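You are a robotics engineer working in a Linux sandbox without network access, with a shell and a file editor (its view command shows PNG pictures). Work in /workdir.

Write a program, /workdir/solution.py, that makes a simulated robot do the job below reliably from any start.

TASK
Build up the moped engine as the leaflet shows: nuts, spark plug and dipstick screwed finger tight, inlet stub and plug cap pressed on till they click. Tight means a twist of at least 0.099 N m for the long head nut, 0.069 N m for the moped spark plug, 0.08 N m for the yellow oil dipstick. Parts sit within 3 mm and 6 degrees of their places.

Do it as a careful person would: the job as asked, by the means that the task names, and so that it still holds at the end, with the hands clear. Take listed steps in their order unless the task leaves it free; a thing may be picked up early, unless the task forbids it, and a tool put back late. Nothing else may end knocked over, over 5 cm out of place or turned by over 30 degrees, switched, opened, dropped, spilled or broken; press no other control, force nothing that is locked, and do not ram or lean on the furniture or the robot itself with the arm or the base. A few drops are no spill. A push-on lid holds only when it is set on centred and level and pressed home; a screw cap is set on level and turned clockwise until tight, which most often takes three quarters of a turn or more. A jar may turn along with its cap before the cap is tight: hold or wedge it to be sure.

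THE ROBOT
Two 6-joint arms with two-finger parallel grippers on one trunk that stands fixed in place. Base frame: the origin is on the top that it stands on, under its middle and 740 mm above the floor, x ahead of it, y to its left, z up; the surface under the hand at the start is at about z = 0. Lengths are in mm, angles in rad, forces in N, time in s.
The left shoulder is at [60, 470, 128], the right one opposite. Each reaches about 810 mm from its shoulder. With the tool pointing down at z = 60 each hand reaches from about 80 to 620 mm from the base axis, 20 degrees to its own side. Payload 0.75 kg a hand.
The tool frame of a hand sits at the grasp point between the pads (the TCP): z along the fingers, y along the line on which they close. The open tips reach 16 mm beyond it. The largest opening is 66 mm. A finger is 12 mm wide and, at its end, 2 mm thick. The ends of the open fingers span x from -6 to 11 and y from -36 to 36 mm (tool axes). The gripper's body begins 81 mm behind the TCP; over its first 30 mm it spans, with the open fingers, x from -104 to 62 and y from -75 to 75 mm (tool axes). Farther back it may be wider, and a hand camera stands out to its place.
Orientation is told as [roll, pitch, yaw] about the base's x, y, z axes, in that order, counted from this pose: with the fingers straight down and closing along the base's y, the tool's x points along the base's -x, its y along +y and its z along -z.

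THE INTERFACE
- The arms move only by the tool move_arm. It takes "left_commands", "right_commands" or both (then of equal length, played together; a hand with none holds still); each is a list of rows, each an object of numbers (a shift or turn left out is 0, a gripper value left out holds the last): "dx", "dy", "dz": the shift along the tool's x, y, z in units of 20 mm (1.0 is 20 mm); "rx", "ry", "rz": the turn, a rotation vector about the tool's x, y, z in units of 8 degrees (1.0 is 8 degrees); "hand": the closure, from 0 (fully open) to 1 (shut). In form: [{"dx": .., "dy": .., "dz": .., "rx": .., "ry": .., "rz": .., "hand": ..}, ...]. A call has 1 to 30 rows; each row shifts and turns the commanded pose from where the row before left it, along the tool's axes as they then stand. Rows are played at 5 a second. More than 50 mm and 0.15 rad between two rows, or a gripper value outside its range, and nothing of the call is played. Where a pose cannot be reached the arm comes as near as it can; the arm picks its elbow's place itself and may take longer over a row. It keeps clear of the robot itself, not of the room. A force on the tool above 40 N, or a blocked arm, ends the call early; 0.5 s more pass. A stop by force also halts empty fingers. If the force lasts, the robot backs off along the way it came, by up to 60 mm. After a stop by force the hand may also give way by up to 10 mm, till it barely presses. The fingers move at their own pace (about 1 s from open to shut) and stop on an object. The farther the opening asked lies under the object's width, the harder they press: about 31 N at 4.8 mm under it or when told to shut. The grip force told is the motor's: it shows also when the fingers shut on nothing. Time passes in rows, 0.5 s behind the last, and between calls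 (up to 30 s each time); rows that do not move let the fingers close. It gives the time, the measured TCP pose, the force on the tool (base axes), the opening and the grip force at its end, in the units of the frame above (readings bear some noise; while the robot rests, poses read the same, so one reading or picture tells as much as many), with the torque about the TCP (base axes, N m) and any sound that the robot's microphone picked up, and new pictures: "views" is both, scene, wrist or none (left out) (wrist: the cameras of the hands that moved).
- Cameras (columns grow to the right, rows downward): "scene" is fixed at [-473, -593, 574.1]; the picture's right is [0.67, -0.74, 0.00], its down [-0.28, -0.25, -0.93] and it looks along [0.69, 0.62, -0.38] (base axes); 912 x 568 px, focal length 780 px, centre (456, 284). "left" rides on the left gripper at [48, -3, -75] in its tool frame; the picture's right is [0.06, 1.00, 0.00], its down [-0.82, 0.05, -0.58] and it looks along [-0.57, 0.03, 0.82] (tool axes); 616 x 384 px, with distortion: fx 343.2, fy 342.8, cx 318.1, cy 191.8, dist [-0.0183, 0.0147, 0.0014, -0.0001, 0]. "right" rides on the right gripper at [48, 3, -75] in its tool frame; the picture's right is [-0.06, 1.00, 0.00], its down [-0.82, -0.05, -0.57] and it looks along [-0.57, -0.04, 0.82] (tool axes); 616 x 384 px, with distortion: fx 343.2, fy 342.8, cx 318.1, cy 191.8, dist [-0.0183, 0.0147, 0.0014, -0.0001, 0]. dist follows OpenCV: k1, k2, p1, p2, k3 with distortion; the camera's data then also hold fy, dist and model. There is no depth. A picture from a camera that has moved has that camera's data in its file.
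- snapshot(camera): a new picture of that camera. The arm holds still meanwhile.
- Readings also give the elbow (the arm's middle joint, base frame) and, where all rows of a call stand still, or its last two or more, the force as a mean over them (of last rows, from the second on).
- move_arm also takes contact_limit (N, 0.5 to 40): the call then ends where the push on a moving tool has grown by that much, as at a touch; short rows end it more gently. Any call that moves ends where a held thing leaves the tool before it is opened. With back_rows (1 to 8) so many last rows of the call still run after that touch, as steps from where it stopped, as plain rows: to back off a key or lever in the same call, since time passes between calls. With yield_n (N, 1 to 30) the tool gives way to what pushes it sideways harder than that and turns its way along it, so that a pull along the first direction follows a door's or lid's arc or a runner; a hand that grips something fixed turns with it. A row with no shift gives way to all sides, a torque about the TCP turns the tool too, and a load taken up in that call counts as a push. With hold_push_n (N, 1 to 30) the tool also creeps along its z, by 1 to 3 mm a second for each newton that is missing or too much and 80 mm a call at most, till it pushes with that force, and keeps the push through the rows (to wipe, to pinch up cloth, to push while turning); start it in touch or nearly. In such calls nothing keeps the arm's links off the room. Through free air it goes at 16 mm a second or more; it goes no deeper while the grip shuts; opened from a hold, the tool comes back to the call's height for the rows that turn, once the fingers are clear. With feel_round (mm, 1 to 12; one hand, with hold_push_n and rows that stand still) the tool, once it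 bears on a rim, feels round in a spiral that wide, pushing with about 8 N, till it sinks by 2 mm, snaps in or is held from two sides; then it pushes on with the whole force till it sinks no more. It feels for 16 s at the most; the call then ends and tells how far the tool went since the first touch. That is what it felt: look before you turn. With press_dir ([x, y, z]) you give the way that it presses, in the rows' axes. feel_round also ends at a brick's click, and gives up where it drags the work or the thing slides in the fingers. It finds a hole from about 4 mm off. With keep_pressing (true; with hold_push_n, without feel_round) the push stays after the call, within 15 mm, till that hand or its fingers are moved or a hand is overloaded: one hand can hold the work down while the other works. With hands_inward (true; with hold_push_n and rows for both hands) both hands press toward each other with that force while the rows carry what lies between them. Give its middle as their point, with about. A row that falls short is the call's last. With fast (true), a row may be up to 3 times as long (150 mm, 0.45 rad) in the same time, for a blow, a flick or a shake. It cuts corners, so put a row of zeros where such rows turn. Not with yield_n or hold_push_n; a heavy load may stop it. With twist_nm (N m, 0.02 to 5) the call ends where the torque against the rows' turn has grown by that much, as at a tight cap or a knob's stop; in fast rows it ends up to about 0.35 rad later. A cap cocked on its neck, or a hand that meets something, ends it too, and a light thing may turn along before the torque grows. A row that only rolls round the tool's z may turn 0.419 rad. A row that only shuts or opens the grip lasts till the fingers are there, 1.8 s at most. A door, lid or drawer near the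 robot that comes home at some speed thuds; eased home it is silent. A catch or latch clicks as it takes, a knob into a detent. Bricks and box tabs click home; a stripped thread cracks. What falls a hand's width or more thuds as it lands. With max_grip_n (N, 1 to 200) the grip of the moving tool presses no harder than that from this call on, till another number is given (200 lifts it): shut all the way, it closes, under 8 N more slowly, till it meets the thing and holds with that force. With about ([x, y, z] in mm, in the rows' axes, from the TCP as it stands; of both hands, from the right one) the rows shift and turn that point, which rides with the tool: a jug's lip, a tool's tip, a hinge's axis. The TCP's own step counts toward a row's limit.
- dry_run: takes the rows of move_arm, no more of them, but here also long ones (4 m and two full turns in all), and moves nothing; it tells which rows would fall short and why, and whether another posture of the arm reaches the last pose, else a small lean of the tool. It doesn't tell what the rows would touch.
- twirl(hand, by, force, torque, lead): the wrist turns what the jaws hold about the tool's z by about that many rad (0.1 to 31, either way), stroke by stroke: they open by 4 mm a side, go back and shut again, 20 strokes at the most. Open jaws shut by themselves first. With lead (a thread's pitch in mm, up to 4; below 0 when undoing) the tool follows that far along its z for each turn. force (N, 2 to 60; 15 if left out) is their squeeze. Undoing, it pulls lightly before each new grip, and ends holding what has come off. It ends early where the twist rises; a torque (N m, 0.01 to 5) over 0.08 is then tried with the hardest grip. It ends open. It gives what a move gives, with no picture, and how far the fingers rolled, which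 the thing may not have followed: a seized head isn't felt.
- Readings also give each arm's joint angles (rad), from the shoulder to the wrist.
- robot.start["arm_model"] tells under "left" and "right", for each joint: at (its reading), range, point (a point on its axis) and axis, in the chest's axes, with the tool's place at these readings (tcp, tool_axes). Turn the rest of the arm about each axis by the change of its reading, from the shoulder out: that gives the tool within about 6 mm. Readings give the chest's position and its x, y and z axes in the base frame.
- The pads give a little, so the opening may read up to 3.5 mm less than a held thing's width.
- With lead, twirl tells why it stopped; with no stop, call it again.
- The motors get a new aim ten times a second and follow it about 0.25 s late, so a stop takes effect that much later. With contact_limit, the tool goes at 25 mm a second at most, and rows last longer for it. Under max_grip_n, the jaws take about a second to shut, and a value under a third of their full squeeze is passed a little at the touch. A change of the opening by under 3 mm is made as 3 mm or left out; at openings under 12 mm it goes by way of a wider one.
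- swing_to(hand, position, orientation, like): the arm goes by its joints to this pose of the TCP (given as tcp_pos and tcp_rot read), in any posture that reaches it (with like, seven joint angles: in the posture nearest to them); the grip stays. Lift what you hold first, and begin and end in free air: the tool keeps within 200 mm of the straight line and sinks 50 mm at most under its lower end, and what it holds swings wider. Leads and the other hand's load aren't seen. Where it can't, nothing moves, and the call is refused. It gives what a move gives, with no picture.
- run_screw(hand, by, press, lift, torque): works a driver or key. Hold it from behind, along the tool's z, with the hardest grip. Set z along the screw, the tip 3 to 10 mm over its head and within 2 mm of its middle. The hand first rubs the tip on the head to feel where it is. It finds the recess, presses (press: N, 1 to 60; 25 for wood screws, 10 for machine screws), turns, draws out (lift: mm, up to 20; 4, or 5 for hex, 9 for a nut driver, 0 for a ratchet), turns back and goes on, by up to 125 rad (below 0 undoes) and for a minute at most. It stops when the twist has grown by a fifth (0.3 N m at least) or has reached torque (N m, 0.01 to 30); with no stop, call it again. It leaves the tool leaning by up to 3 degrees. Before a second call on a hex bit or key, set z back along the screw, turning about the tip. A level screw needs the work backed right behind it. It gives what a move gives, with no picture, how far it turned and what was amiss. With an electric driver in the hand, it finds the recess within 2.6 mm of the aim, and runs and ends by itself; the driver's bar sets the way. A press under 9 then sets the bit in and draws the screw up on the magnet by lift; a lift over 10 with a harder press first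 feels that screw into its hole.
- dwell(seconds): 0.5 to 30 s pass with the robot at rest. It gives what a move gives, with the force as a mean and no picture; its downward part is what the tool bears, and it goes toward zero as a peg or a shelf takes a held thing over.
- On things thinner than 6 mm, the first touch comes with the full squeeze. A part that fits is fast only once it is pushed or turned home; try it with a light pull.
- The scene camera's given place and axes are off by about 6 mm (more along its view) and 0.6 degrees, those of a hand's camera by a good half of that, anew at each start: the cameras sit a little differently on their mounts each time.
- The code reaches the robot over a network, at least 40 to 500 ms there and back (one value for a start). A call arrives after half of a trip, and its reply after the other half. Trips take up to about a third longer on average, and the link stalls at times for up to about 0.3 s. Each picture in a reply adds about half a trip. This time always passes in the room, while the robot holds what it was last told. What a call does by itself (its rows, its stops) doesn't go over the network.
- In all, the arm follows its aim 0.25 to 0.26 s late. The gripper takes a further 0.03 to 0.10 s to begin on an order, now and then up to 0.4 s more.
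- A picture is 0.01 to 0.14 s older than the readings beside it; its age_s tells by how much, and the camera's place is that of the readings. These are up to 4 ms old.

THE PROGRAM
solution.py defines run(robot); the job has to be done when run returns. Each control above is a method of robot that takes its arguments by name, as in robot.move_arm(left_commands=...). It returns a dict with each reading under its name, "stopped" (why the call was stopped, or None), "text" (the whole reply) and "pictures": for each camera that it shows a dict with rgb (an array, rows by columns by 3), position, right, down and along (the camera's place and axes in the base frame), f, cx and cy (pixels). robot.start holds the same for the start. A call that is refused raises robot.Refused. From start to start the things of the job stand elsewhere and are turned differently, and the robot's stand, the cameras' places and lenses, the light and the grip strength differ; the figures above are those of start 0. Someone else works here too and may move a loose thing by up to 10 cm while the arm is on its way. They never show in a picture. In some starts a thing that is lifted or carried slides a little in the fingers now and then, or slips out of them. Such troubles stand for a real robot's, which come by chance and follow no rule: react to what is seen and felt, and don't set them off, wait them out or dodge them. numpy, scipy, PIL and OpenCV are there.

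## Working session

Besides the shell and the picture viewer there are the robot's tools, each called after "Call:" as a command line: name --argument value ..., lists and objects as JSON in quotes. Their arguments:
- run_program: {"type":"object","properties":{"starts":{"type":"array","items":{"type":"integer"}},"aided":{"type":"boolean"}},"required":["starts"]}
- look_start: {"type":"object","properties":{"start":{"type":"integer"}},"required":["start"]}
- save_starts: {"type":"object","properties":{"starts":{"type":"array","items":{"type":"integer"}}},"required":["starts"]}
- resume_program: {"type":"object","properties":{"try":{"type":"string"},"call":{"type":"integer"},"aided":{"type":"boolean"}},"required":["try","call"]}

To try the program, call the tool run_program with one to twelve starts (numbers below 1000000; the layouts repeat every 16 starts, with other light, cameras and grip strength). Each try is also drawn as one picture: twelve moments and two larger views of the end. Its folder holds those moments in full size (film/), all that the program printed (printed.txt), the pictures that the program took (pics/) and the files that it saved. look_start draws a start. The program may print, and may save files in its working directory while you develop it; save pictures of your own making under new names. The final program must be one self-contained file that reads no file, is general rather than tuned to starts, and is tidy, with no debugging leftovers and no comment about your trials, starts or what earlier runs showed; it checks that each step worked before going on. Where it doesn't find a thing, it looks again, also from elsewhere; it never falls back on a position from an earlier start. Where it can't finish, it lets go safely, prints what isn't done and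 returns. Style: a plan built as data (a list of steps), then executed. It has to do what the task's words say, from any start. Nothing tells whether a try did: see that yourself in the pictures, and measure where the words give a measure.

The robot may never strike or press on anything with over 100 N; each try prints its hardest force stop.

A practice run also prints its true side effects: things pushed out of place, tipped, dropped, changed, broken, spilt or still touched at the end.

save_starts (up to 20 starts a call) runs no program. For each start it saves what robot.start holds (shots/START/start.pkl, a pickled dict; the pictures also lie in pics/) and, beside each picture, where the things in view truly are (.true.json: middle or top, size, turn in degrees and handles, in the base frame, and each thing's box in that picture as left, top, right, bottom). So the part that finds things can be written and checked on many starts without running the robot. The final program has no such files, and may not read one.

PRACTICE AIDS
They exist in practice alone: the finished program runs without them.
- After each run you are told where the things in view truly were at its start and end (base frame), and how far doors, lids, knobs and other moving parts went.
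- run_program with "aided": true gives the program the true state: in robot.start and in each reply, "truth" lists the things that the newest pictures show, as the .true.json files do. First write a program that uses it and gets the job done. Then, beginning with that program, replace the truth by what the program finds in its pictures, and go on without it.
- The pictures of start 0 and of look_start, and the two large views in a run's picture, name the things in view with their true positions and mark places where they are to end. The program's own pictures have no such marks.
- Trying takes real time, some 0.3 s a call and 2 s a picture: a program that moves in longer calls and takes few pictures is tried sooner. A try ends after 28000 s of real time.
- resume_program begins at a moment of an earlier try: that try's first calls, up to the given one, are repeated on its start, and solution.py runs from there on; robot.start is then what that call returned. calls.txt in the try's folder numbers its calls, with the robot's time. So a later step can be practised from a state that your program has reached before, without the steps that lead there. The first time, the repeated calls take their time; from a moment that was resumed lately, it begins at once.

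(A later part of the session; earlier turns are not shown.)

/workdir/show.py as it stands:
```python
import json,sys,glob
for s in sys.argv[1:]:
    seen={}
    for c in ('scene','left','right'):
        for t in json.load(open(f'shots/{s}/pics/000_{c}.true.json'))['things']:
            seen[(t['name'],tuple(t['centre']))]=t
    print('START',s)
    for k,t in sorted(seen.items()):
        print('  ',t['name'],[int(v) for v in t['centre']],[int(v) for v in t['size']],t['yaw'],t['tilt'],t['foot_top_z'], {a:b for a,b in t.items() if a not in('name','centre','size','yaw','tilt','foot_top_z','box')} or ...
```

```bash
cd /workdir; python3 show.py 4 5 6 7 8 9 10 11 12 13 14 15 | grep -v washer | cut -c1-90
```

```text
START 4
   copper head gasket [456, 423, 25] [73, 71, 2] -86.0 0 [24.0, 26.0] 
   cylinder barrel [126, 203, 35] [112, 92, 70] 67.0 0 [0.0, 70.0] 
   cylinder head [315, 279, 18] [92, 92, 36] 15.0 0 [0.0, 36.0] 
   engine parts board [305, -240, 21] [220, 210, 42] -90.0 0 [0.0, 42.0] 
   green base gasket [347, 415, 25] [73, 71, 2] -86.0 0 [24.0, 26.0] 
   long head nut [78, -170, 7] [13, 15, 27] 64.0 90 [0.0, 13.0] 
   long head nut [407, 10, 7] [13, 15, 27] -137.0 90 [0.0, 13.0] 
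   long head nut [488, -300, 7] [13, 15, 27] -16.0 90 [0.0, 13.0] 
   long head nut [491, -205, 7] [13, 15, 27] -39.0 90 [0.0, 13.0] 
   moped spark plug [381, -240, 64] [24, 21, 67] -90.0 0 [30.0, 97.0] 
   red plug cap [508, -245, 10] [20, 20, 52] 36.0 90 [0.0, 20.0] 
   reed valve block [336, -260, 35] [36, 42, 45] -2.0 0 [12.0, 57.0] 
   yellow oil dipstick [309, -100, 14] [28, 28, 48] 36.0 90 [0.0, 28.0] 
START 5
   black inlet stub [210, -23, 20] [36, 36, 32] -85.0 16 [-2.0, 42.0] 
   copper head gasket [487, 471, 25] [73, 71, 2] -56.0 0 [24.0, 26.0] 
   cylinder barrel [146, 96, 35] [112, 92, 70] 138.0 0 [0.0, 70.0] 
   cylinder head [212, 332, 18] [92, 92, 36] 9.0 0 [0.0, 36.0] 
   green base gasket [396, 409, 25] [73, 71, 2] -56.0 0 [24.0, 26.0] 
   long head nut [217, -289, 19] [13, 15, 27] 178.0 90 [12.0, 25.0] 
   long head nut [348, -169, 19] [13, 15, 27] -8.0 90 [12.0, 25.0] 
   long head nut [371, -44, 7] [13, 15, 27] -126.0 90 [0.0, 13.0] 
   long head nut [399, 38, 7] [13, 15, 27] 17.0 90 [0.0, 13.0] 
   moped spark plug [386, -194, 64] [24, 21, 67] -89.0 0 [30.0, 97.0] 
   reed valve block [330, -278, 35] [36, 42, 45] 109.0 0 [12.0, 57.0] 
   yellow oil dipstick [472, -270, 15] [28, 28, 48] 138.0 90 [-3.0, 34.0] 
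START 6
   black inlet stub [358, -94, 16] [36, 36, 32] -101.0 0 [0.0, 32.0] 
   copper head gasket [371, 404, 25] [73, 71, 2] -86.0 0 [24.0, 26.0] 
   cylinder barrel [69, 216, 35] [112, 92, 70] -73.0 0 [0.0, 70.0] 
   cylinder head [321, 259, 18] [92, 92, 36] -104.0 0 [0.0, 36.0] 
   green base gasket [262, 397, 25] [73, 71, 2] -86.0 0 [24.0, 26.0] 
   long head nut [265, -110, 7] [13, 15, 27] -141.0 90 [0.0, 13.0] 
   long head nut [316, -93, 7] [13, 15, 27] -50.0 90 [0.0, 13.0] 
   long head nut [465, -229, 7] [13, 15, 27] -92.0 90 [0.0, 13.0] 
   long head nut [480, -177, 7] [13, 15, 27] -157.0 90 [0.0, 13.0] 
   moped spark plug [378, -249, 64] [24, 21, 67] -90.0 0 [30.0, 97.0] 
   reed valve block [136, -132, 23] [36, 42, 45] -122.0 0 [0.0, 45.0] 
   yellow oil dipstick [334, -348, 26] [28, 28, 48] -91.0 90 [12.0, 40.0] 
START 7
   black inlet stub [139, -247, 16] [36, 36, 32] 110.0 0 [0.0, 32.0] 
   copper head gasket [314, 536, 25] [73, 71, 2] -105.0 0 [24.0, 26.0] 
   cylinder barrel [347, 392, 35] [112, 92, 70] -7.0 0 [0.0, 70.0] 
   cylinder head [169, 280, 18] [92, 92, 36] 74.0 0 [0.0, 36.0] 
   green base gasket [208, 564, 25] [73, 71, 2] -105.0 0 [24.0, 26.0] 
   long head nut [25, 122, 7] [13, 15, 27] -130.0 90 [0.0, 13.0] 
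   long head nut [129, 61, 7] [13, 15, 27] 43.0 90 [0.0, 13.0] 
   long head nut [312, -132, 19] [13, 15, 27] 114.0 90 [12.0, 25.0] 
   long head nut [313, -171, 19] [13, 15, 27] 20.0 90 [12.0, 25.0] 
   moped spark plug [363, -145, 64] [24, 21, 67] -89.0 0 [30.0, 97.0] 
   reed valve block [391, 144, 23] [36, 42, 45] -51.0 0 [0.0, 45.0] 
   yellow oil dipstick [421, -258, 14] [28, 28, 48] 150.0 90 [0.0, 28.0] 
START 8
   black inlet stub [170, -207, 16] [36, 36, 32] 175.0 0 [0.0, 32.0] 
   copper head gasket [336, 459, 25] [73, 71, 2] -71.0 0 [24.0, 26.0] 
   cylinder barrel [209, 246, 35] [112, 92, 70] 122.0 0 [0.0, 70.0] 
   cylinder head [367, 277, 18] [92, 92, 36] -96.0 0 [0.0, 36.0] 
   green base gasket [232, 424, 25] [73, 71, 2] -71.0 0 [24.0, 26.0] 
   long head nut [44, -222, 7] [13, 15, 27] 144.0 90 [0.0, 13.0] 
   long head nut [263, -234, 19] [13, 15, 27] -100.0 90 [12.0, 25.0] 
   long head nut [405, -15, 7] [13, 15, 27] -118.0 90 [0.0, 13.0] 
   long head nut [456, -385, 7] [13, 15, 27] 36.0 90 [0.0, 13.0] 
   moped spark plug [381, -240, 64] [24, 21, 67] -90.0 0 [30.0, 97.0] 
   reed valve block [387, 41, 23] [36, 42, 45] -62.0 0 [0.0, 45.0] 
   yellow oil dipstick [393, -65, 14] [28, 28, 48] -172.0 90 [0.0, 28.0] 
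START 9
   black inlet stub [167, -62, 16] [36, 36, 32] 127.0 0 [0.0, 32.0] 
   copper head gasket [414, 512, 25] [73, 71, 2] -97.0 0 [24.0, 26.0] 
   cylinder barrel [70, 163, 35] [112, 92, 70] -14.0 0 [0.0, 70.0] 
   cylinder head [324, 382, 18] [92, 92, 36] -100.0 0 [0.0, 36.0] 
   green base gasket [304, 525, 25] [73, 71, 2] -97.0 0 [24.0, 26.0] 
   long head nut [101, -134, 7] [13, 15, 27] 19.0 90 [0.0, 13.0] 
   long head nut [329, -42, 19] [13, 15, 27] 51.0 90 [12.0, 25.0] 
   long head nut [343, 7, 7] [13, 15, 27] -86.0 90 [0.0, 13.0] 
   long head nut [382, -16, 12] [13, 15, 27] 96.0 62 [0.0, 24.0] 
   moped spark plug [381, -140, 64] [24, 21, 67] -90.0 0 [30.0, 97.0] 
   reed valve block [190, 92, 19] [36, 42, 45] 172.0 73 [-7.0, 46.0] 
   yellow oil dipstick [464, -193, 14] [28, 28, 48] 39.0 90 [0.0, 28.0] 
START 10
   black inlet stub [163, -85, 16] [36, 36, 32] -145.0 0 [0.0, 32.0] 
   copper head gasket [432, 438, 25] [73, 71, 2] -99.0 0 [24.0, 26.0] 
   cylinder barrel [125, 165, 35] [112, 92, 70] 146.0 0 [0.0, 70.0] 
   cylinder head [279, 267, 18] [92, 92, 36] -110.0 0 [0.0, 36.0] 
   green base gasket [323, 455, 25] [73, 71, 2] -99.0 0 [24.0, 26.0] 
   long head nut [48, -68, 7] [13, 15, 27] 2.0 90 [0.0, 13.0] 
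   long head nut [147, -6, 7] [13, 15, 27] 144.0 90 [0.0, 13.0] 
   long head nut [303, -122, 14] [13, 15, 27] 93.0 125 [-1.0, 29.0] 
   long head nut [399, -98, 7] [13, 15, 27] 46.0 90 [0.0, 13.0] 
   moped spark plug [381, -240, 64] [24, 21, 67] -90.0 0 [30.0, 97.0] 
   reed valve block [455, -338, 23] [36, 42, 45] -53.0 0 [0.0, 45.0] 
   yellow oil dipstick [326, -293, 26] [28, 28, 48] 46.0 90 [12.0, 40.0] 
START 11
   black inlet stub [323, -235, 28] [36, 36, 32] -139.0 0 [12.0, 44.0] 
   copper head gasket [402, 412, 25] [73, 71, 2] -83.0 0 [24.0, 26.0] 
   cylinder barrel [149, 62, 35] [112, 92, 70] -174.0 0 [0.0, 70.0] 
   cylinder head [356, 255, 18] [92, 92, 36] 82.0 0 [0.0, 36.0] 
   green base gasket [293, 399, 25] [73, 71, 2] -83.0 0 [24.0, 26.0] 
   long head nut [120, -124, 7] [13, 15, 27] -134.0 90 [0.0, 13.0] 
   long head nut [173, -37, 7] [13, 15, 27] -1.0 90 [0.0, 13.0] 
   long head nut [248, -375, 7] [13, 15, 27] 134.0 90 [0.0, 13.0] 
   long head nut [522, -351, 7] [13, 15, 27] -65.0 90 [0.0, 13.0] 
   moped spark plug [388, -231, 64] [24, 21, 67] -88.0 0 [30.0, 97.0] 
   reed valve block [382, -75, 23] [36, 42, 45] -173.0 0 [0.0, 45.0] 
   yellow oil dipstick [476, -300, 14] [28, 28, 48] -2.0 90 [0.0, 28.0] 
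START 12
   black inlet stub [308, 11, 20] [36, 36, 32] 100.0 17 [-1.0, 42.0] 
   copper head gasket [328, 562, 25] [73, 71, 2] -75.0 0 [24.0, 26.0] 
   cylinder barrel [129, 268, 35] [112, 92, 70] -124.0 0 [0.0, 70.0] 
   cylinder head [305, 384, 18] [92, 92, 36] -73.0 0 [0.0, 36.0] 
   green base gasket [222, 535, 25] [73, 71, 2] -75.0 0 [24.0, 26.0] 
   long head nut [326, -127, 19] [13, 15, 27] 149.0 90 [12.0, 25.0] 
   long head nut [378, 259, 12] [13, 15, 27] 0.0 69 [-1.0, 24.0] 
   long head nut [397, 206, 7] [13, 15, 27] -58.0 90 [0.0, 13.0] 
   long head nut [440, -173, 7] [13, 15, 27] 106.0 90 [0.0, 13.0] 
   moped spark plug [375, -132, 64] [24, 21, 67] -90.0 0 [30.0, 97.0] 
   reed valve block [366, 3, 14] [36, 42, 45] 84.0 58 [-14.0, 41.0] 
   yellow oil dipstick [134, -97, 14] [28, 28, 48] -137.0 90 [0.0, 28.0] 
START 13
   black inlet stub [315, -102, 16] [36, 36, 32] 131.0 0 [0.0, 32.0] 
   copper head gasket [330, 436, 25] [73, 71, 2] -90.0 0 [24.0, 26.0] 
   cylinder barrel [110, 302, 35] [112, 92, 70] -118.0 0 [0.0, 70.0] 
   cylinder head [258, 276, 18] [92, 92, 36] 20.0 0 [0.0, 36.0] 
   green base gasket [220, 435, 25] [73, 71, 2] -90.0 0 [24.0, 26.0] 
   long head nut [59, -97, 7] [13, 15, 27] 129.0 90 [0.0, 13.0] 
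   long head nut [112, 133, 7] [13, 15, 27] -11.0 90 [0.0, 13.0] 
   long head nut [191, -105, 7] [13, 15, 27] 4.0 90 [0.0, 13.0] 
   long head nut [306, -164, 19] [13, 15, 27] 19.0 90 [12.0, 25.0] 
   moped spark plug [381, -240, 64] [24, 21, 67] -90.0 0 [30.0, 97.0] 
   reed valve block [135, -54, 23] [36, 42, 45] -178.0 0 [0.0, 45.0] 
   yellow oil dipstick [212, -329, 26] [28, 28, 48] 133.0 90 [12.0, 40.0] 
START 14
   black inlet stub [292, -67, 28] [36, 36, 32] -52.0 0 [12.0, 44.0] 
   copper head gasket [367, 540, 25] [73, 71, 2] -95.0 0 [24.0, 26.0] 
   cylinder barrel [96, 252, 35] [112, 92, 70] -79.0 0 [0.0, 70.0] 
   cylinder head [261, 375, 18] [92, 92, 36] -2.0 0 [0.0, 36.0] 
   green base gasket [257, 549, 25] [73, 71, 2] -95.0 0 [24.0, 26.0] 
   long head nut [110, -280, 7] [13, 15, 27] -41.0 90 [0.0, 13.0] 
   long head nut [143, 88, 7] [13, 15, 27] -26.0 90 [0.0, 13.0] 
   long head nut [232, -127, 19] [13, 15, 27] 92.0 90 [12.0, 25.0] 
   long head nut [355, 130, 15] [13, 15, 27] 54.0 90 [8.0, 21.0] 
   moped spark plug [356, -108, 64] [24, 21, 67] -88.0 0 [30.0, 97.0] 
   reed valve block [299, -241, 23] [36, 42, 45] 93.0 0 [0.0, 45.0] 
   yellow oil dipstick [360, 26, 22] [28, 28, 48] -12.0 90 [8.0, 36.0] 
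START 15
   black inlet stub [274, -249, 28] [36, 36, 32] -73.0 0 [12.0, 44.0] 
   copper head gasket [401, 463, 25] [73, 71, 2] -104.0 0 [24.0, 26.0] 
   cylinder barrel [212, 313, 35] [112, 92, 70] 114.0 0 [0.0, 70.0] 
   cylinder head [363, 325, 18] [92, 92, 36] -93.0 0 [0.0, 36.0] 
   green base gasket [294, 490, 25] [73, 71, 2] -104.0 0 [24.0, 26.0] 
   long head nut [122, -29, 7] [13, 15, 27] 168.0 90 [0.0, 13.0] 
   long head nut [156, -91, 7] [13, 15, 27] 47.0 90 [0.0, 13.0] 
   long head nut [158, -372, 7] [13, 15, 27] -102.0 90 [0.0, 13.0] 
   long head nut [160, 70, 7] [13, 15, 27] -144.0 90 [0.0, 13.0] 
   moped spark plug [381, -190, 64] [24, 21, 67] -90.0 0 [30.0, 97.0] 
   red plug cap [168, -266, 10] [20, 20, 52] 170.0 90 [0.0, 20.0] 
   reed valve block [448, -265, 23] [36, 42, 45] 170.0 0 [0.0, 45.0] 
   yellow oil dipstick [358, -26, 22] [28, 28, 48] -93.0 90 [8.0, 36.0] 
```

View /workdir/runs/002_start3/pics/000_scene.png

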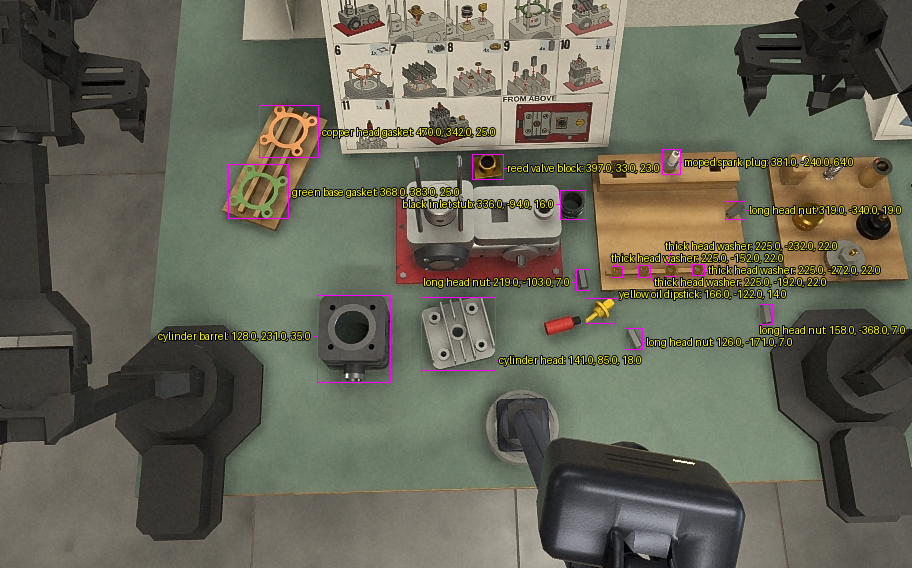

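```bash
cd /workdir; cat > solution.py <<'E'
import numpy as np, pickle, os
from scipy.spatial.transform import Rotation as Rot
R0=np.diag([-1.,1,-1])
def rot(rpy): return Rot.from_euler('xyz',rpy).as_matrix()@R0
def run(robot):
    st=dict(robot.start); log=[]
    print(os.getcwd())
    def upd(r):
        st.update(r); log.append({k:v for k,v in r.items()}); return r
    def pose(h): return np.array(st[h+'_tcp_pos']),rot(st[h+'_tcp_rot'])
    def go(h,p,R,views='none',show=False):
        p0,Ra=pose(h); p=np.array(p,float)
        rv=Rot.from_matrix(Ra.T@R).as_rotvec()
        n=int(max(1,np.ceil(np.linalg.norm(p-p0)/30),np.ceil(np.linalg.norm(rv)/0.13)))
        rows=[]
        for i in range(n):
            Ri=Ra@Rot.from_rotvec(rv*i/n).as_matrix()
            d=Ri.T@(p-p0)/n/20; w=np.degrees(rv/n)/8
            rows.append(dict(dx=d[0],dy=d[1],dz=d[2],rx=w[0],ry=w[1],rz=w[2]))
        rows=[{k:float(v) for k,v in r.items()} for r in rows]
        r=upd(robot.move_arm(**{h+'_commands':rows},views=views))
        q,Rq=pose(h)
        print(h,'t',r['clock'],'n',n,'err',np.round(q-p,1),np.round(np.degrees(Rot.from_matrix(Rq@R.T).as_rotvec()),2),r['stopped'],r[h+'_ft_force'])
        if show: print(r['text'],r.keys())
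    def snap(h):
        r=upd(robot.snapshot(camera=h))
    d=np.radians
    go('right',[280,-300,300],rot([0,0,0]),show=True)
    for i in range(4): go('right',[280,-300,300],rot([0,0,0]))
    for y in (200,120,40):
        go('left',[400,y,280],rot([0,d(-25),0]),'wrist')
    for y in (40,120,200):
        go('left',[400,y,200],rot([0,d(-15),0]),'wrist')
    go('left',[400,200,280],rot([0,0,0]))
    go('left',[300,130,260],rot([0,d(20),0]),'wrist')
    go('left',[280,20,160+100],rot([0,d(20),0]),'wrist')
    go('left',[280,0,160],rot([0,d(10),0]),'wrist')
    go('left',[280,0,280],rot([0,d(10),0]))
    go('left',[344,324,280],rot([0,d(20),0]))
    go('left',[344,324,100],rot([0,d(20),0]),'wrist')
    go('left',[313,459,80],rot([0,d(20),0]),'wrist')
    go('left',[313,400,200],rot([0,d(20),0]))
    go('left',[176,232,200],rot([0,d(20),0]))
    go('left',[176,232,130],rot([0,d(20),0]),'wrist')
    go('right',[300,-200,130],rot([0,d(10),0]),'wrist')
    go('right',[210,-160,70],rot([0,d(10),0]),'wrist')
    go('right',[300,-200,150],rot([0,d(0),0]))
    go('right',[460,-250,150],rot([0,d(0),0]))
    go('right',[470,-250,60],rot([0,d(0),0]),'wrist')
    snap('scene')
    pickle.dump(log,open('log.pkl','wb'))
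E
```

```text
(no output)
```

Call:
run_program --starts '[0]' --aided true

```text
start 0: the program ran to its end; ended at 48 s after 28 calls; force stops 0; side effects: none; picture: runs/003_start0/film.png
truly, at the start (base frame, mm): green base gasket middle [313.0, 459.0, 25.0], turned -90.0 degrees; cylinder barrel middle [176.0, 232.0, 35.0], turned 179.0 degrees; copper head gasket middle [423.0, 459.0, 25.0], turned -90.0 degrees; cylinder head middle [344.0, 324.0, 18.0], turned -95.0 degrees; thick head washer middle [210.0, -96.0, 22.0], turned -91.0 degrees; thick head washer middle [210.0, -136.0, 22.0], turned -91.0 degrees; thick head washer middle [209.0, -176.0, 22.0], turned -91.0 degrees; thick head washer middle [208.0, -216.0, 22.0], turned -91.0 degrees; reed valve block middle [401.0, 47.0, 23.0], turned -178.0 degrees; long head nut middle [306.0, -243.0, 19.0], turned 69.0 degrees; long head nut middle [353.0, -60.0, 7.0], turned 41.0 degrees; long head nut middle [251.0, -60.0, 12.0], turned 89.0 degrees; long head nut middle [98.0, -100.0, 7.0], turned 29.0 degrees; black inlet stub middle [269.0, -316.0, 21.0], turned 55.0 degrees; yellow oil dipstick middle [473.0, -250.0, 14.0], turned -34.0 degrees; moped spark plug middle [365.0, -186.0, 64.0], turned -91.0 degrees
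truly, at the end (base frame, mm): green base gasket middle [313.0, 459.0, 25.0], turned -90.0 degrees; cylinder barrel middle [176.0, 232.0, 35.0], turned 179.0 degrees; copper head gasket middle [423.0, 459.0, 25.0], turned -90.0 degrees; cylinder head middle [344.0, 324.0, 18.0], turned -95.0 degrees; thick head washer middle [210.0, -96.0, 22.0], turned -91.0 degrees; thick head washer middle [210.0, -136.0, 22.0], turned -91.0 degrees; thick head washer middle [209.0, -176.0, 22.0], turned -91.0 degrees; thick head washer middle [208.0, -216.0, 22.0], turned -91.0 degrees; reed valve block middle [401.0, 47.0, 23.0], turned -178.0 degrees; long head nut middle [306.0, -243.0, 19.0], turned 69.0 degrees; long head nut middle [353.0, -60.0, 7.0], turned 41.0 degrees; long head nut middle [251.0, -60.0, 12.0], turned 89.0 degrees; long head nut middle [98.0, -100.0, 7.0], turned 29.0 degrees; black inlet stub middle [269.0, -316.0, 21.0], turned 55.0 degrees; yellow oil dipstick middle [473.0, -250.0, 14.0], turned -34.0 degrees; moped spark plug middle [365.0, -186.0, 64.0], turned -91.0 degrees
keys(['stopped', 'text', 'clock', 'left_tcp_pos', 'left_tcp_rot', 'left_ft_force', 'left_wrist_torque', 'left_gripper_width', 'left_gripper_force', 'left_joint angles', 'left_elbow', 'right_tcp_pos', 'right_tcp_rot', 'right_ft_force', 'right_wrist_torque', 'right_gripper_width', 'right_gripper_force', 'right_joint angles', 'right_elbow', "right joints allow a turn about the tool's z of", 'chest position', 'chest axes', 'truth', 'pictures'])
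right t 3.3 n 1 err [-0.4 -0.3 -0.5] [ 0.11  0.11 -0.11] None [1.8, 2.6, 1.7]
right t 4.2 n 1 err [-0.2 -1.3 -0.2] [ 0.11  0.11 -0.11] None [1.6, 0.8, 0.2]
right t 5.2 n 1 err [ 0.2 -1.  -0.2] [0.23 0.   0.4 ] None [0.3, 1.4, 1.4]
right t 6.2 n 1 err [ 0.4 -2.6 -0.5] [-0.29  0.    0.  ] None [0.2, 0.2, -0.7]
left t 8.3 n 6 err [ 1.6 -2.9 -5.2] [ 0.05  0.82 -0.26] None [3.4, -3.1, 2.5]
left t 9.9 n 3 err [-2.7  6.5  5.2] [ 0.1  -0.21 -0.07] None [-3.0, 3.0, -2.7]
left t 11.5 n 3 err [ 2.8 -0.5 -2. ] [ 0.1  -0.27  0.45] None [-2.7, 4.9, -2.6]
left t 13.0 n 3 err [ 0.2 -6.6 -9.2] [ 0.77 -0.13 -0.48] None [3.4, -5.6, 0.5]
left t 14.6 n 3 err [1.6 3.  3.6] [-0.39  0.1   0.18] None [2.2, -3.5, 0.6]
left t 16.1 n 3 err [-1.3 -2.9  1.5] [-0.72  0.22  0.1 ] None [2.6, -2.6, 0.6]
left t 17.6 n 3 err [-3.6  3.8  2.1] [ 0.11 -0.69  0.  ] None [-3.3, 1.3, -2.4]
left t 19.5 n 5 err [5.2 1.4 1. ] [ 0.   -0.18  0.11] None [-3.1, 2.4, -1.9]
left t 21.0 n 4 err [ 5.  34.4  1.6] [ 0.16 -0.12  0.11] None [-3.1, 4.6, -1.6]
left t 22.8 n 4 err [-0.8 -4.7  3.3] [-0.68  0.14 -0.17] None [0.3, 0.1, 2.2]
left t 24.2 n 4 err [ -1.   -0.8 -67.2] [-0.   -0.09 -0.29] None [-1.5, 3.4, -1.4]
left t 27.5 n 12 err [-0.7 -1.1 -2.9] [-0.64  0.63  0.24] None [2.8, -1.2, 1.2]
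left t 29.5 n 6 err [3.1 0.3 6. ] [-0.27 -0.63  0.33] None [0.6, -0.7, 1.2]
left t 31.4 n 5 err [-2.1 -2.7 -2.1] [-0.22  0.68  0.19] None [2.8, -0.3, -0.3]
left t 33.4 n 5 err [-4.1  6.3 -7.9] [ 0.48  0.57 -0.29] None [0.1, 0.4, -2.0]
left t 35.8 n 8 err [3.2 0.5 3. ] [ 0.65 -0.92 -0.34] None [-1.5, 2.0, -1.2]
left t 37.2 n 3 err [ 2.3 -5.   6.7] [-0.48 -1.09  0.46] None [1.5, -0.6, 1.4]
right t 39.6 n 7 err [ 2.4 -0.9  3.3] [ 0.   -0.09  0.  ] None [-0.9, -0.7, -0.9]
right t 41.3 n 4 err [-0.1  4.3  2.4] [ 0.4  -0.72  0.22] None [-0.2, 0.7, 0.8]
right t 43.2 n 5 err [ -4.   -3.2 -14.7] [-1.08  1.66 -0.27] None [-0.1, 1.1, -1.4]
right t 45.2 n 6 err [-1.3  1.4  8.8] [ 0.57 -0.12 -0.11] None [-3.8, -2.0, -0.5]
right t 46.8 n 4 err [5.3 5.  4.9] [ 0.63 -1.09  0.29] None [0.7, -0.1, 0.9]
```

```bash
cd /workdir; ls runs/003_start0 runs/003_start0/pics; cat runs/003_start0/printed.txt | head -40; head -c 1500 runs/003_start0/calls.txt
```

```text
runs/003_start0:
calls.txt
film
film.png
log.pkl
pics
printed.txt
solution.py

runs/003_start0/pics:
000_left.json
000_left.png
000_right.json
000_right.png
000_scene.json
000_scene.png
007_left.json
007_left.png
008_left.json
008_left.png
009_left.json
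009_left.png
011_left.json
011_left.png
012_left.json
012_left.png
013_left.json
013_left.png
016_left.json
016_left.png
017_left.json
017_left.png
018_left.json
018_left.png
022_left.json
022_left.png
024_left.json
024_left.png
028_left.json
028_left.png
029_right.json
029_right.png
030_right.json
030_right.png
034_right.json
034_right.png
036_scene.json
036_scene.png
/workdir/runs/003_start0
right t 2.3 n 8 err [ 0.1  2.5 -0.2] [ 0.11  0.11 -0.17] None [3.0, 1.2, 2.7]
clock: 2.3
left_tcp_pos: [256.7, 133.9, 308.7]
left_tcp_rot: [0.017, 0.014, -0.003]
left_ft_force: [-0.5, 1.3, -0.1]
left_wrist_torque: [0.0, -0.02, 0.03]
left_gripper_width: 66.0
left_gripper_force: 0.0
left_joint angles: [1.04, 0.169, 0.0, 1.08, 0.003, 1.915, 1.035]
left_elbow: [115.0, 376.1, 413.9]
right_tcp_pos: [280.1, -297.5, 299.8]
right_tcp_rot: [0.002, 0.002, -0.003]
right_ft_force: [3.0, 1.2, 2.7]
right_wrist_torque: [-0.01, 0.0, -0.02]
right_gripper_width: 66.0
right_gripper_force: 0.0
right_joint angles: [0.663, -0.237, 0.0, 1.585, 0.003, 1.794, 0.667]
right_elbow: [50.0, -478.0, 433.9]
right joints allow a turn about the tool's z of: [2.269, -3.665]
chest position: [0.1, 0.1, 127.9]
chest axes: [[1.0, 0.0, 0.0], [0.0, 1.0, 0.0], [0.0, 0.0, 1.0]] dict_keys(['stopped', 'text', 'clock', 'left_tcp_pos', 'left_tcp_rot', 'left_ft_force', 'left_wrist_torque', 'left_gripper_width', 'left_gripper_force', 'left_joint angles', 'left_elbow', 'right_tcp_pos', 'right_tcp_rot', 'right_ft_force', 'right_wrist_torque', 'right_gripper_width', 'right_gripper_force', 'right_joint angles', 'right_elbow', "right joints allow a turn about the tool's z of", 'chest position', 'chest axes', 'truth', 'pictures'])
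right t 3.3 n 1 err [-0.4 -0.3 -0.5] [ 0.11  0.11 -0.11] None [1.8, 2.6, 1.7]
right t 4.2 n 1 err [-0.2 -1.3 -0.2] [ 0.11  0.11 -0.11] None [1.6, 0.8, 0.2]
right t 5.2 n 1 err [ 0.2 -1.  -0.2] [0.23 0.   0.4 ] None [0.3, 1.4, 1.4]
right t 6.2 n 1 err [ 0.4 -2.6 -0.5] [-0.29  0.    0.  ] None [0.2, 0.2, -0.7]
left t 8.3 n 6 err [ 1.6 -2.9 -5.2] [ 0.05  0.82 -0.26] None [3.4, -3.1, 2.5]
left t 9.9 n 3 err [-2.7  6.5  5.2] [ 0.1  -0.21 -0.07] None [-3.0, 3.0, -2.7]
left t 11.5 n 3 err [ 2.8 -0.5 -2. ] [ 0.1  -0.27  0.45] None [-2.7, 4.9, -2.6]
left t 13.0 n 3 err [ 0.2 -6.6 -9.2] [ 0.77 -0.13 -0.48] None [3.4, -5.6, 0.5]
left t 14.6 n 3 err [1.6 3.  3.6] [-0.39  0.1   0.18] None [2.2, -3.5, 0.6]
left t 16.1 n 3 err [-1.3 -2.9  1.5] [-0.72  0.22  0.1 ] None [2.6, -2.6, 0.6]
left t 17.6 n 3 err [-3.6  3.8  2.1] [ 0.11 -0.69  0.  ] None [-3.3, 1.3, -2.4]
left t 19.5 n 5 err [5.2 1.4 1. ] [ 0.   -0.18  0.11] None [-3.1, 2.4, -1.9]
left t 21.0 n 4 err [ 5.  34.4  1.6] [ 0.16 -0.12  0.11] None [-3.1, 4.6, -1.6]
left t 22.8 n 4 err [-0.8 -4.7  3.3] [-0.68  0.14 -0.17] None [0.3, 0.1, 2.2]
left t 24.2 n 4 err [ -1.   -0.8 -67.2] [-0.   -0.09 -0.29] None [-1.5, 3.4, -1.4]
left t 27.5 n 12 err [-0.7 -1.1 -2.9] [-0.64  0.63  0.24] None [2.8, -1.2, 1.2]
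left t 29.5 n 6 err [3.1 0.3 6. ] [-0.27 -0.63  0.33] None [0.6, -0.7, 1.2]
left t 31.4 n 5 err [-2.1 -2.7 -2.1] [-0.22  0.68  0.19] None [2.8, -0.3, -0.3]
1 2.3 s move_arm
2 3.3 s move_arm
3 4.2 s move_arm
4 5.2 s move_arm
5 6.2 s move_arm
6 8.3 s move_arm
7 9.9 s move_arm
8 11.5 s move_arm
9 13.0 s move_arm
10 14.6 s move_arm
11 16.1 s move_arm
12 17.6 s move_arm
13 19.5 s move_arm
14 21.0 s move_arm
15 22.8 s move_arm
16 24.2 s move_arm
17 27.5 s move_arm
18 29.5 s move_arm
19 31.4 s move_arm
20 33.4 s move_arm
21 35.8 s move_arm
22 37.2 s move_arm
23 39.6 s move_arm
24 41.3 s move_arm
25 43.2 s move_arm
26 45.2 s move_arm
27 46.8 s move_arm
28 47.3 s snapshot
```

```bash
cd /workdir; cat > mont.py <<'E'
import sys
from PIL import Image, ImageDraw
def mont(files,out,cols=3,scale=1.0,rot=False):
    ims=[Image.open(f).convert('RGB') for f in files]
    w=int(ims[0].width*scale);h=int(ims[0].height*scale)
    rows=(len(ims)+cols-1)//cols
    M=Image.new('RGB',(w*cols,h*rows))
    for i,(f,im) in enumerate(zip(files,ims)):
        im=im.resize((w,h),Image.LANCZOS)
        if rot: im=im.rotate(180)
        ImageDraw.Draw(im).text((3,3),f.split('/')[-1][:-4],fill=(255,255,0))
        M.paste(im,((i%cols)*w,(i//cols)*h))
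    M.save(out)
if __name__=='__main__':
    cols=int(sys.argv[1]);scale=float(sys.argv[2]);rot=int(sys.argv[3])
    mont(sys.argv[4:],'/tmp/m.png',cols,scale,rot)
E
cd runs/003_start0/pics; python3 /workdir/mont.py 2 1.5 1 007_left.png 008_left.png 009_left.png 011_left.png 012_left.png 013_left.png
```

```text
(no output)
```

View /tmp/m.png

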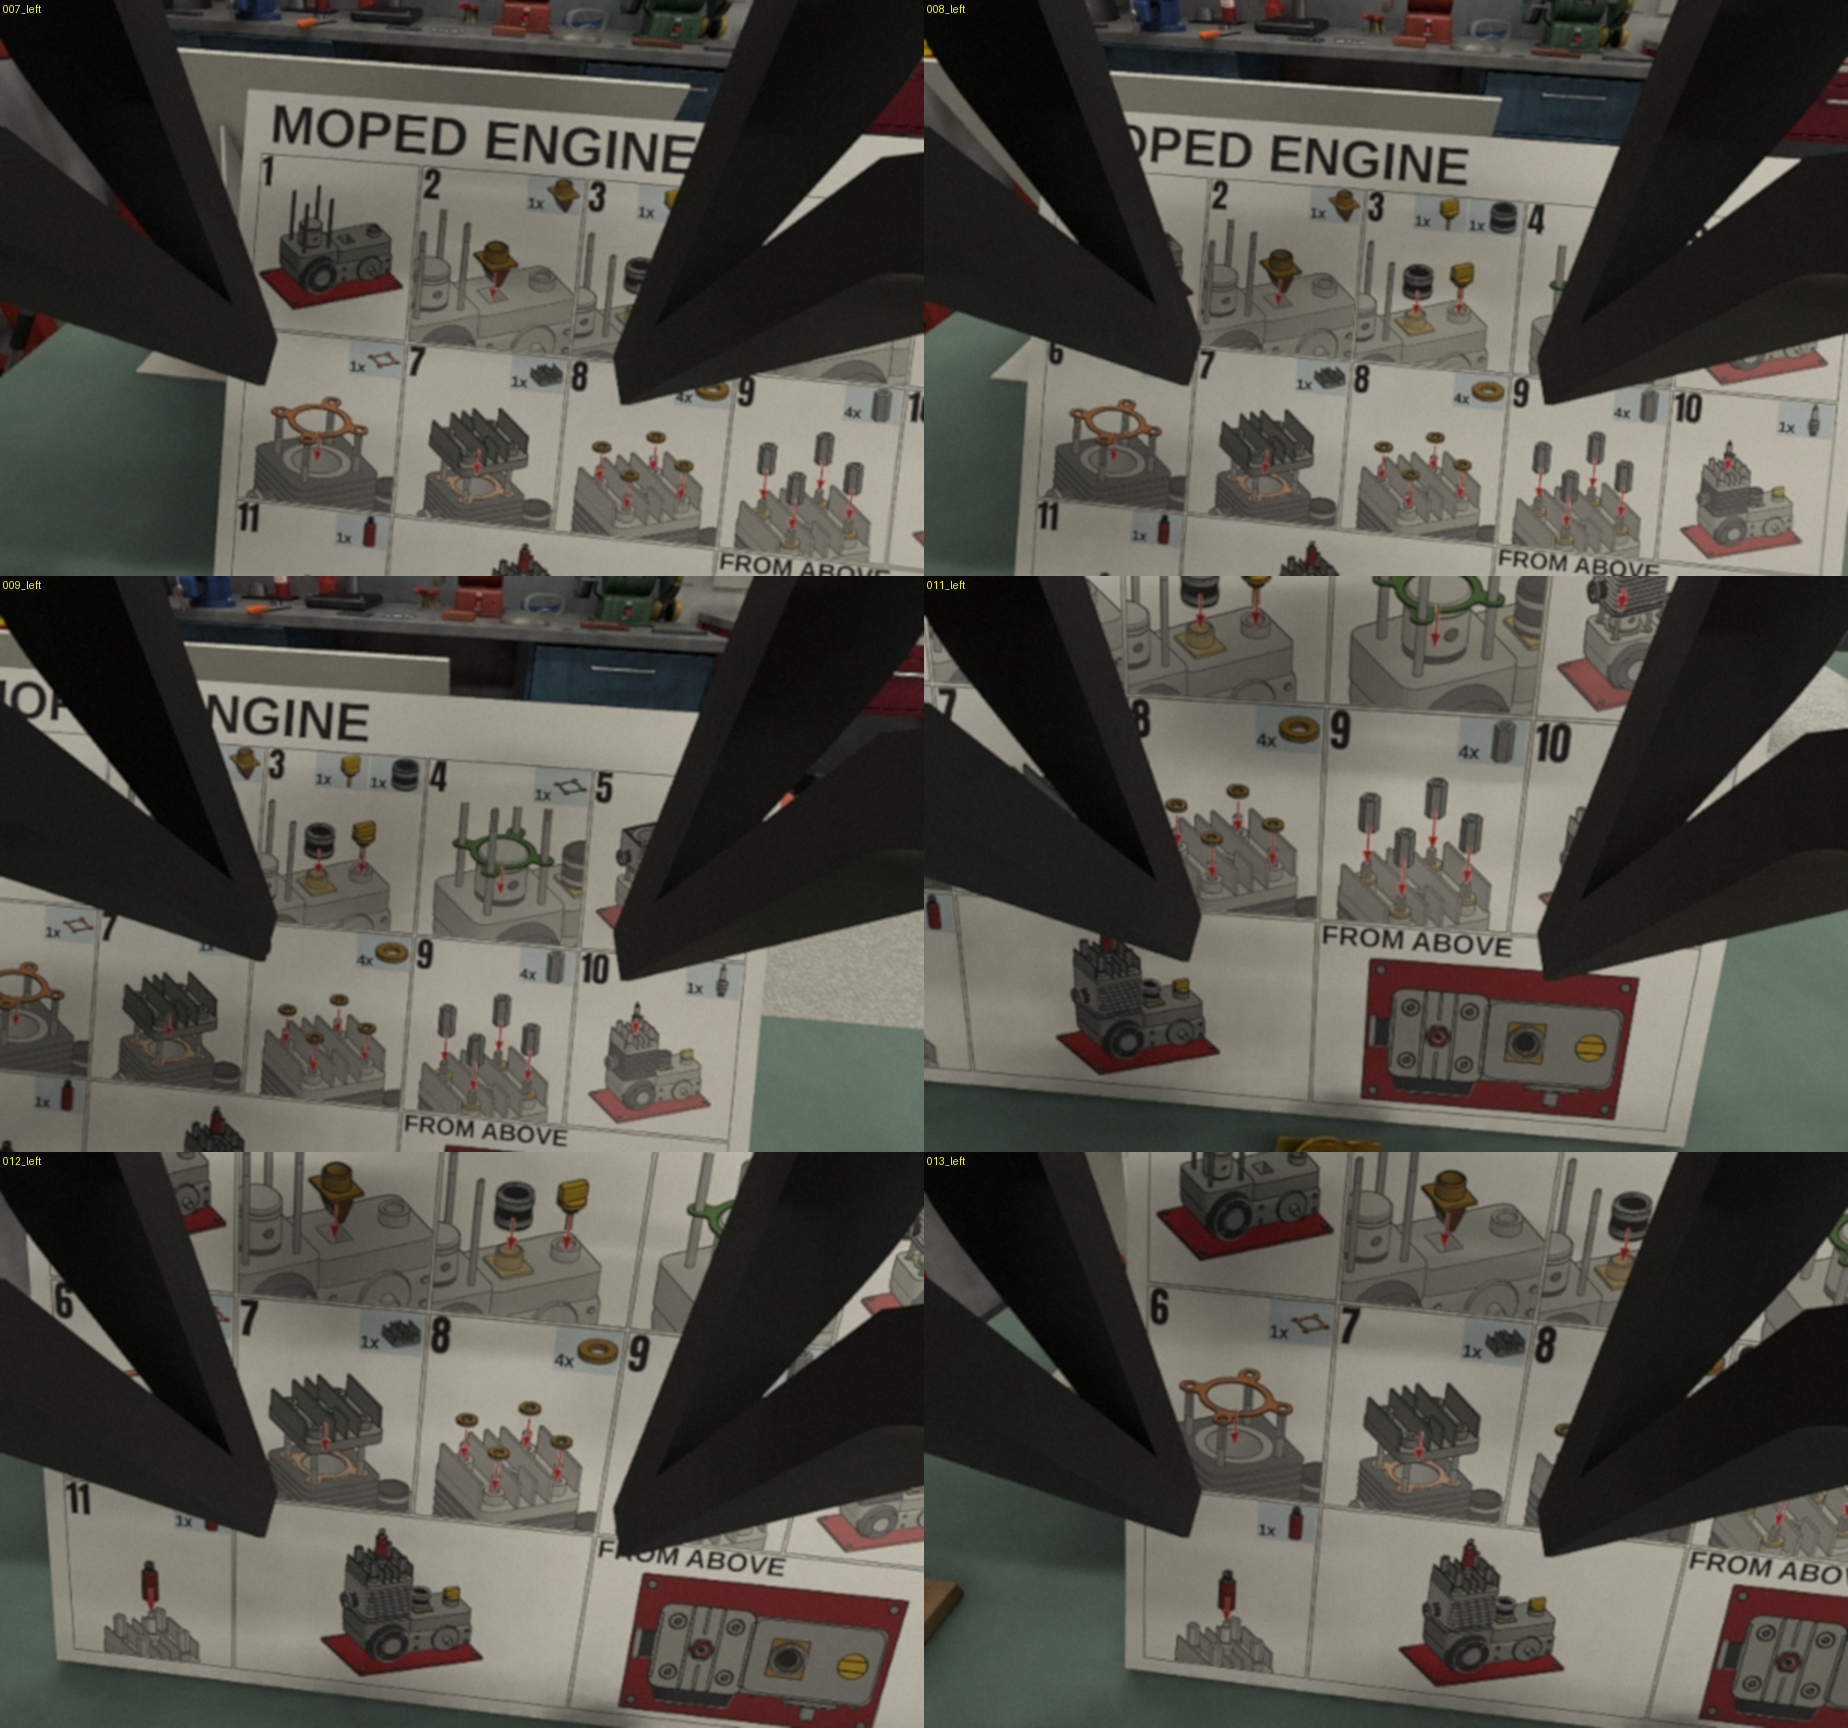

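```bash
cd /workdir/runs/003_start0/pics; python3 /workdir/mont.py 3 1.0 1 016_left.png 017_left.png 018_left.png 022_left.png 024_left.png 028_left.png 029_right.png 030_right.png 034_right.png
```

```text
(no output)
```

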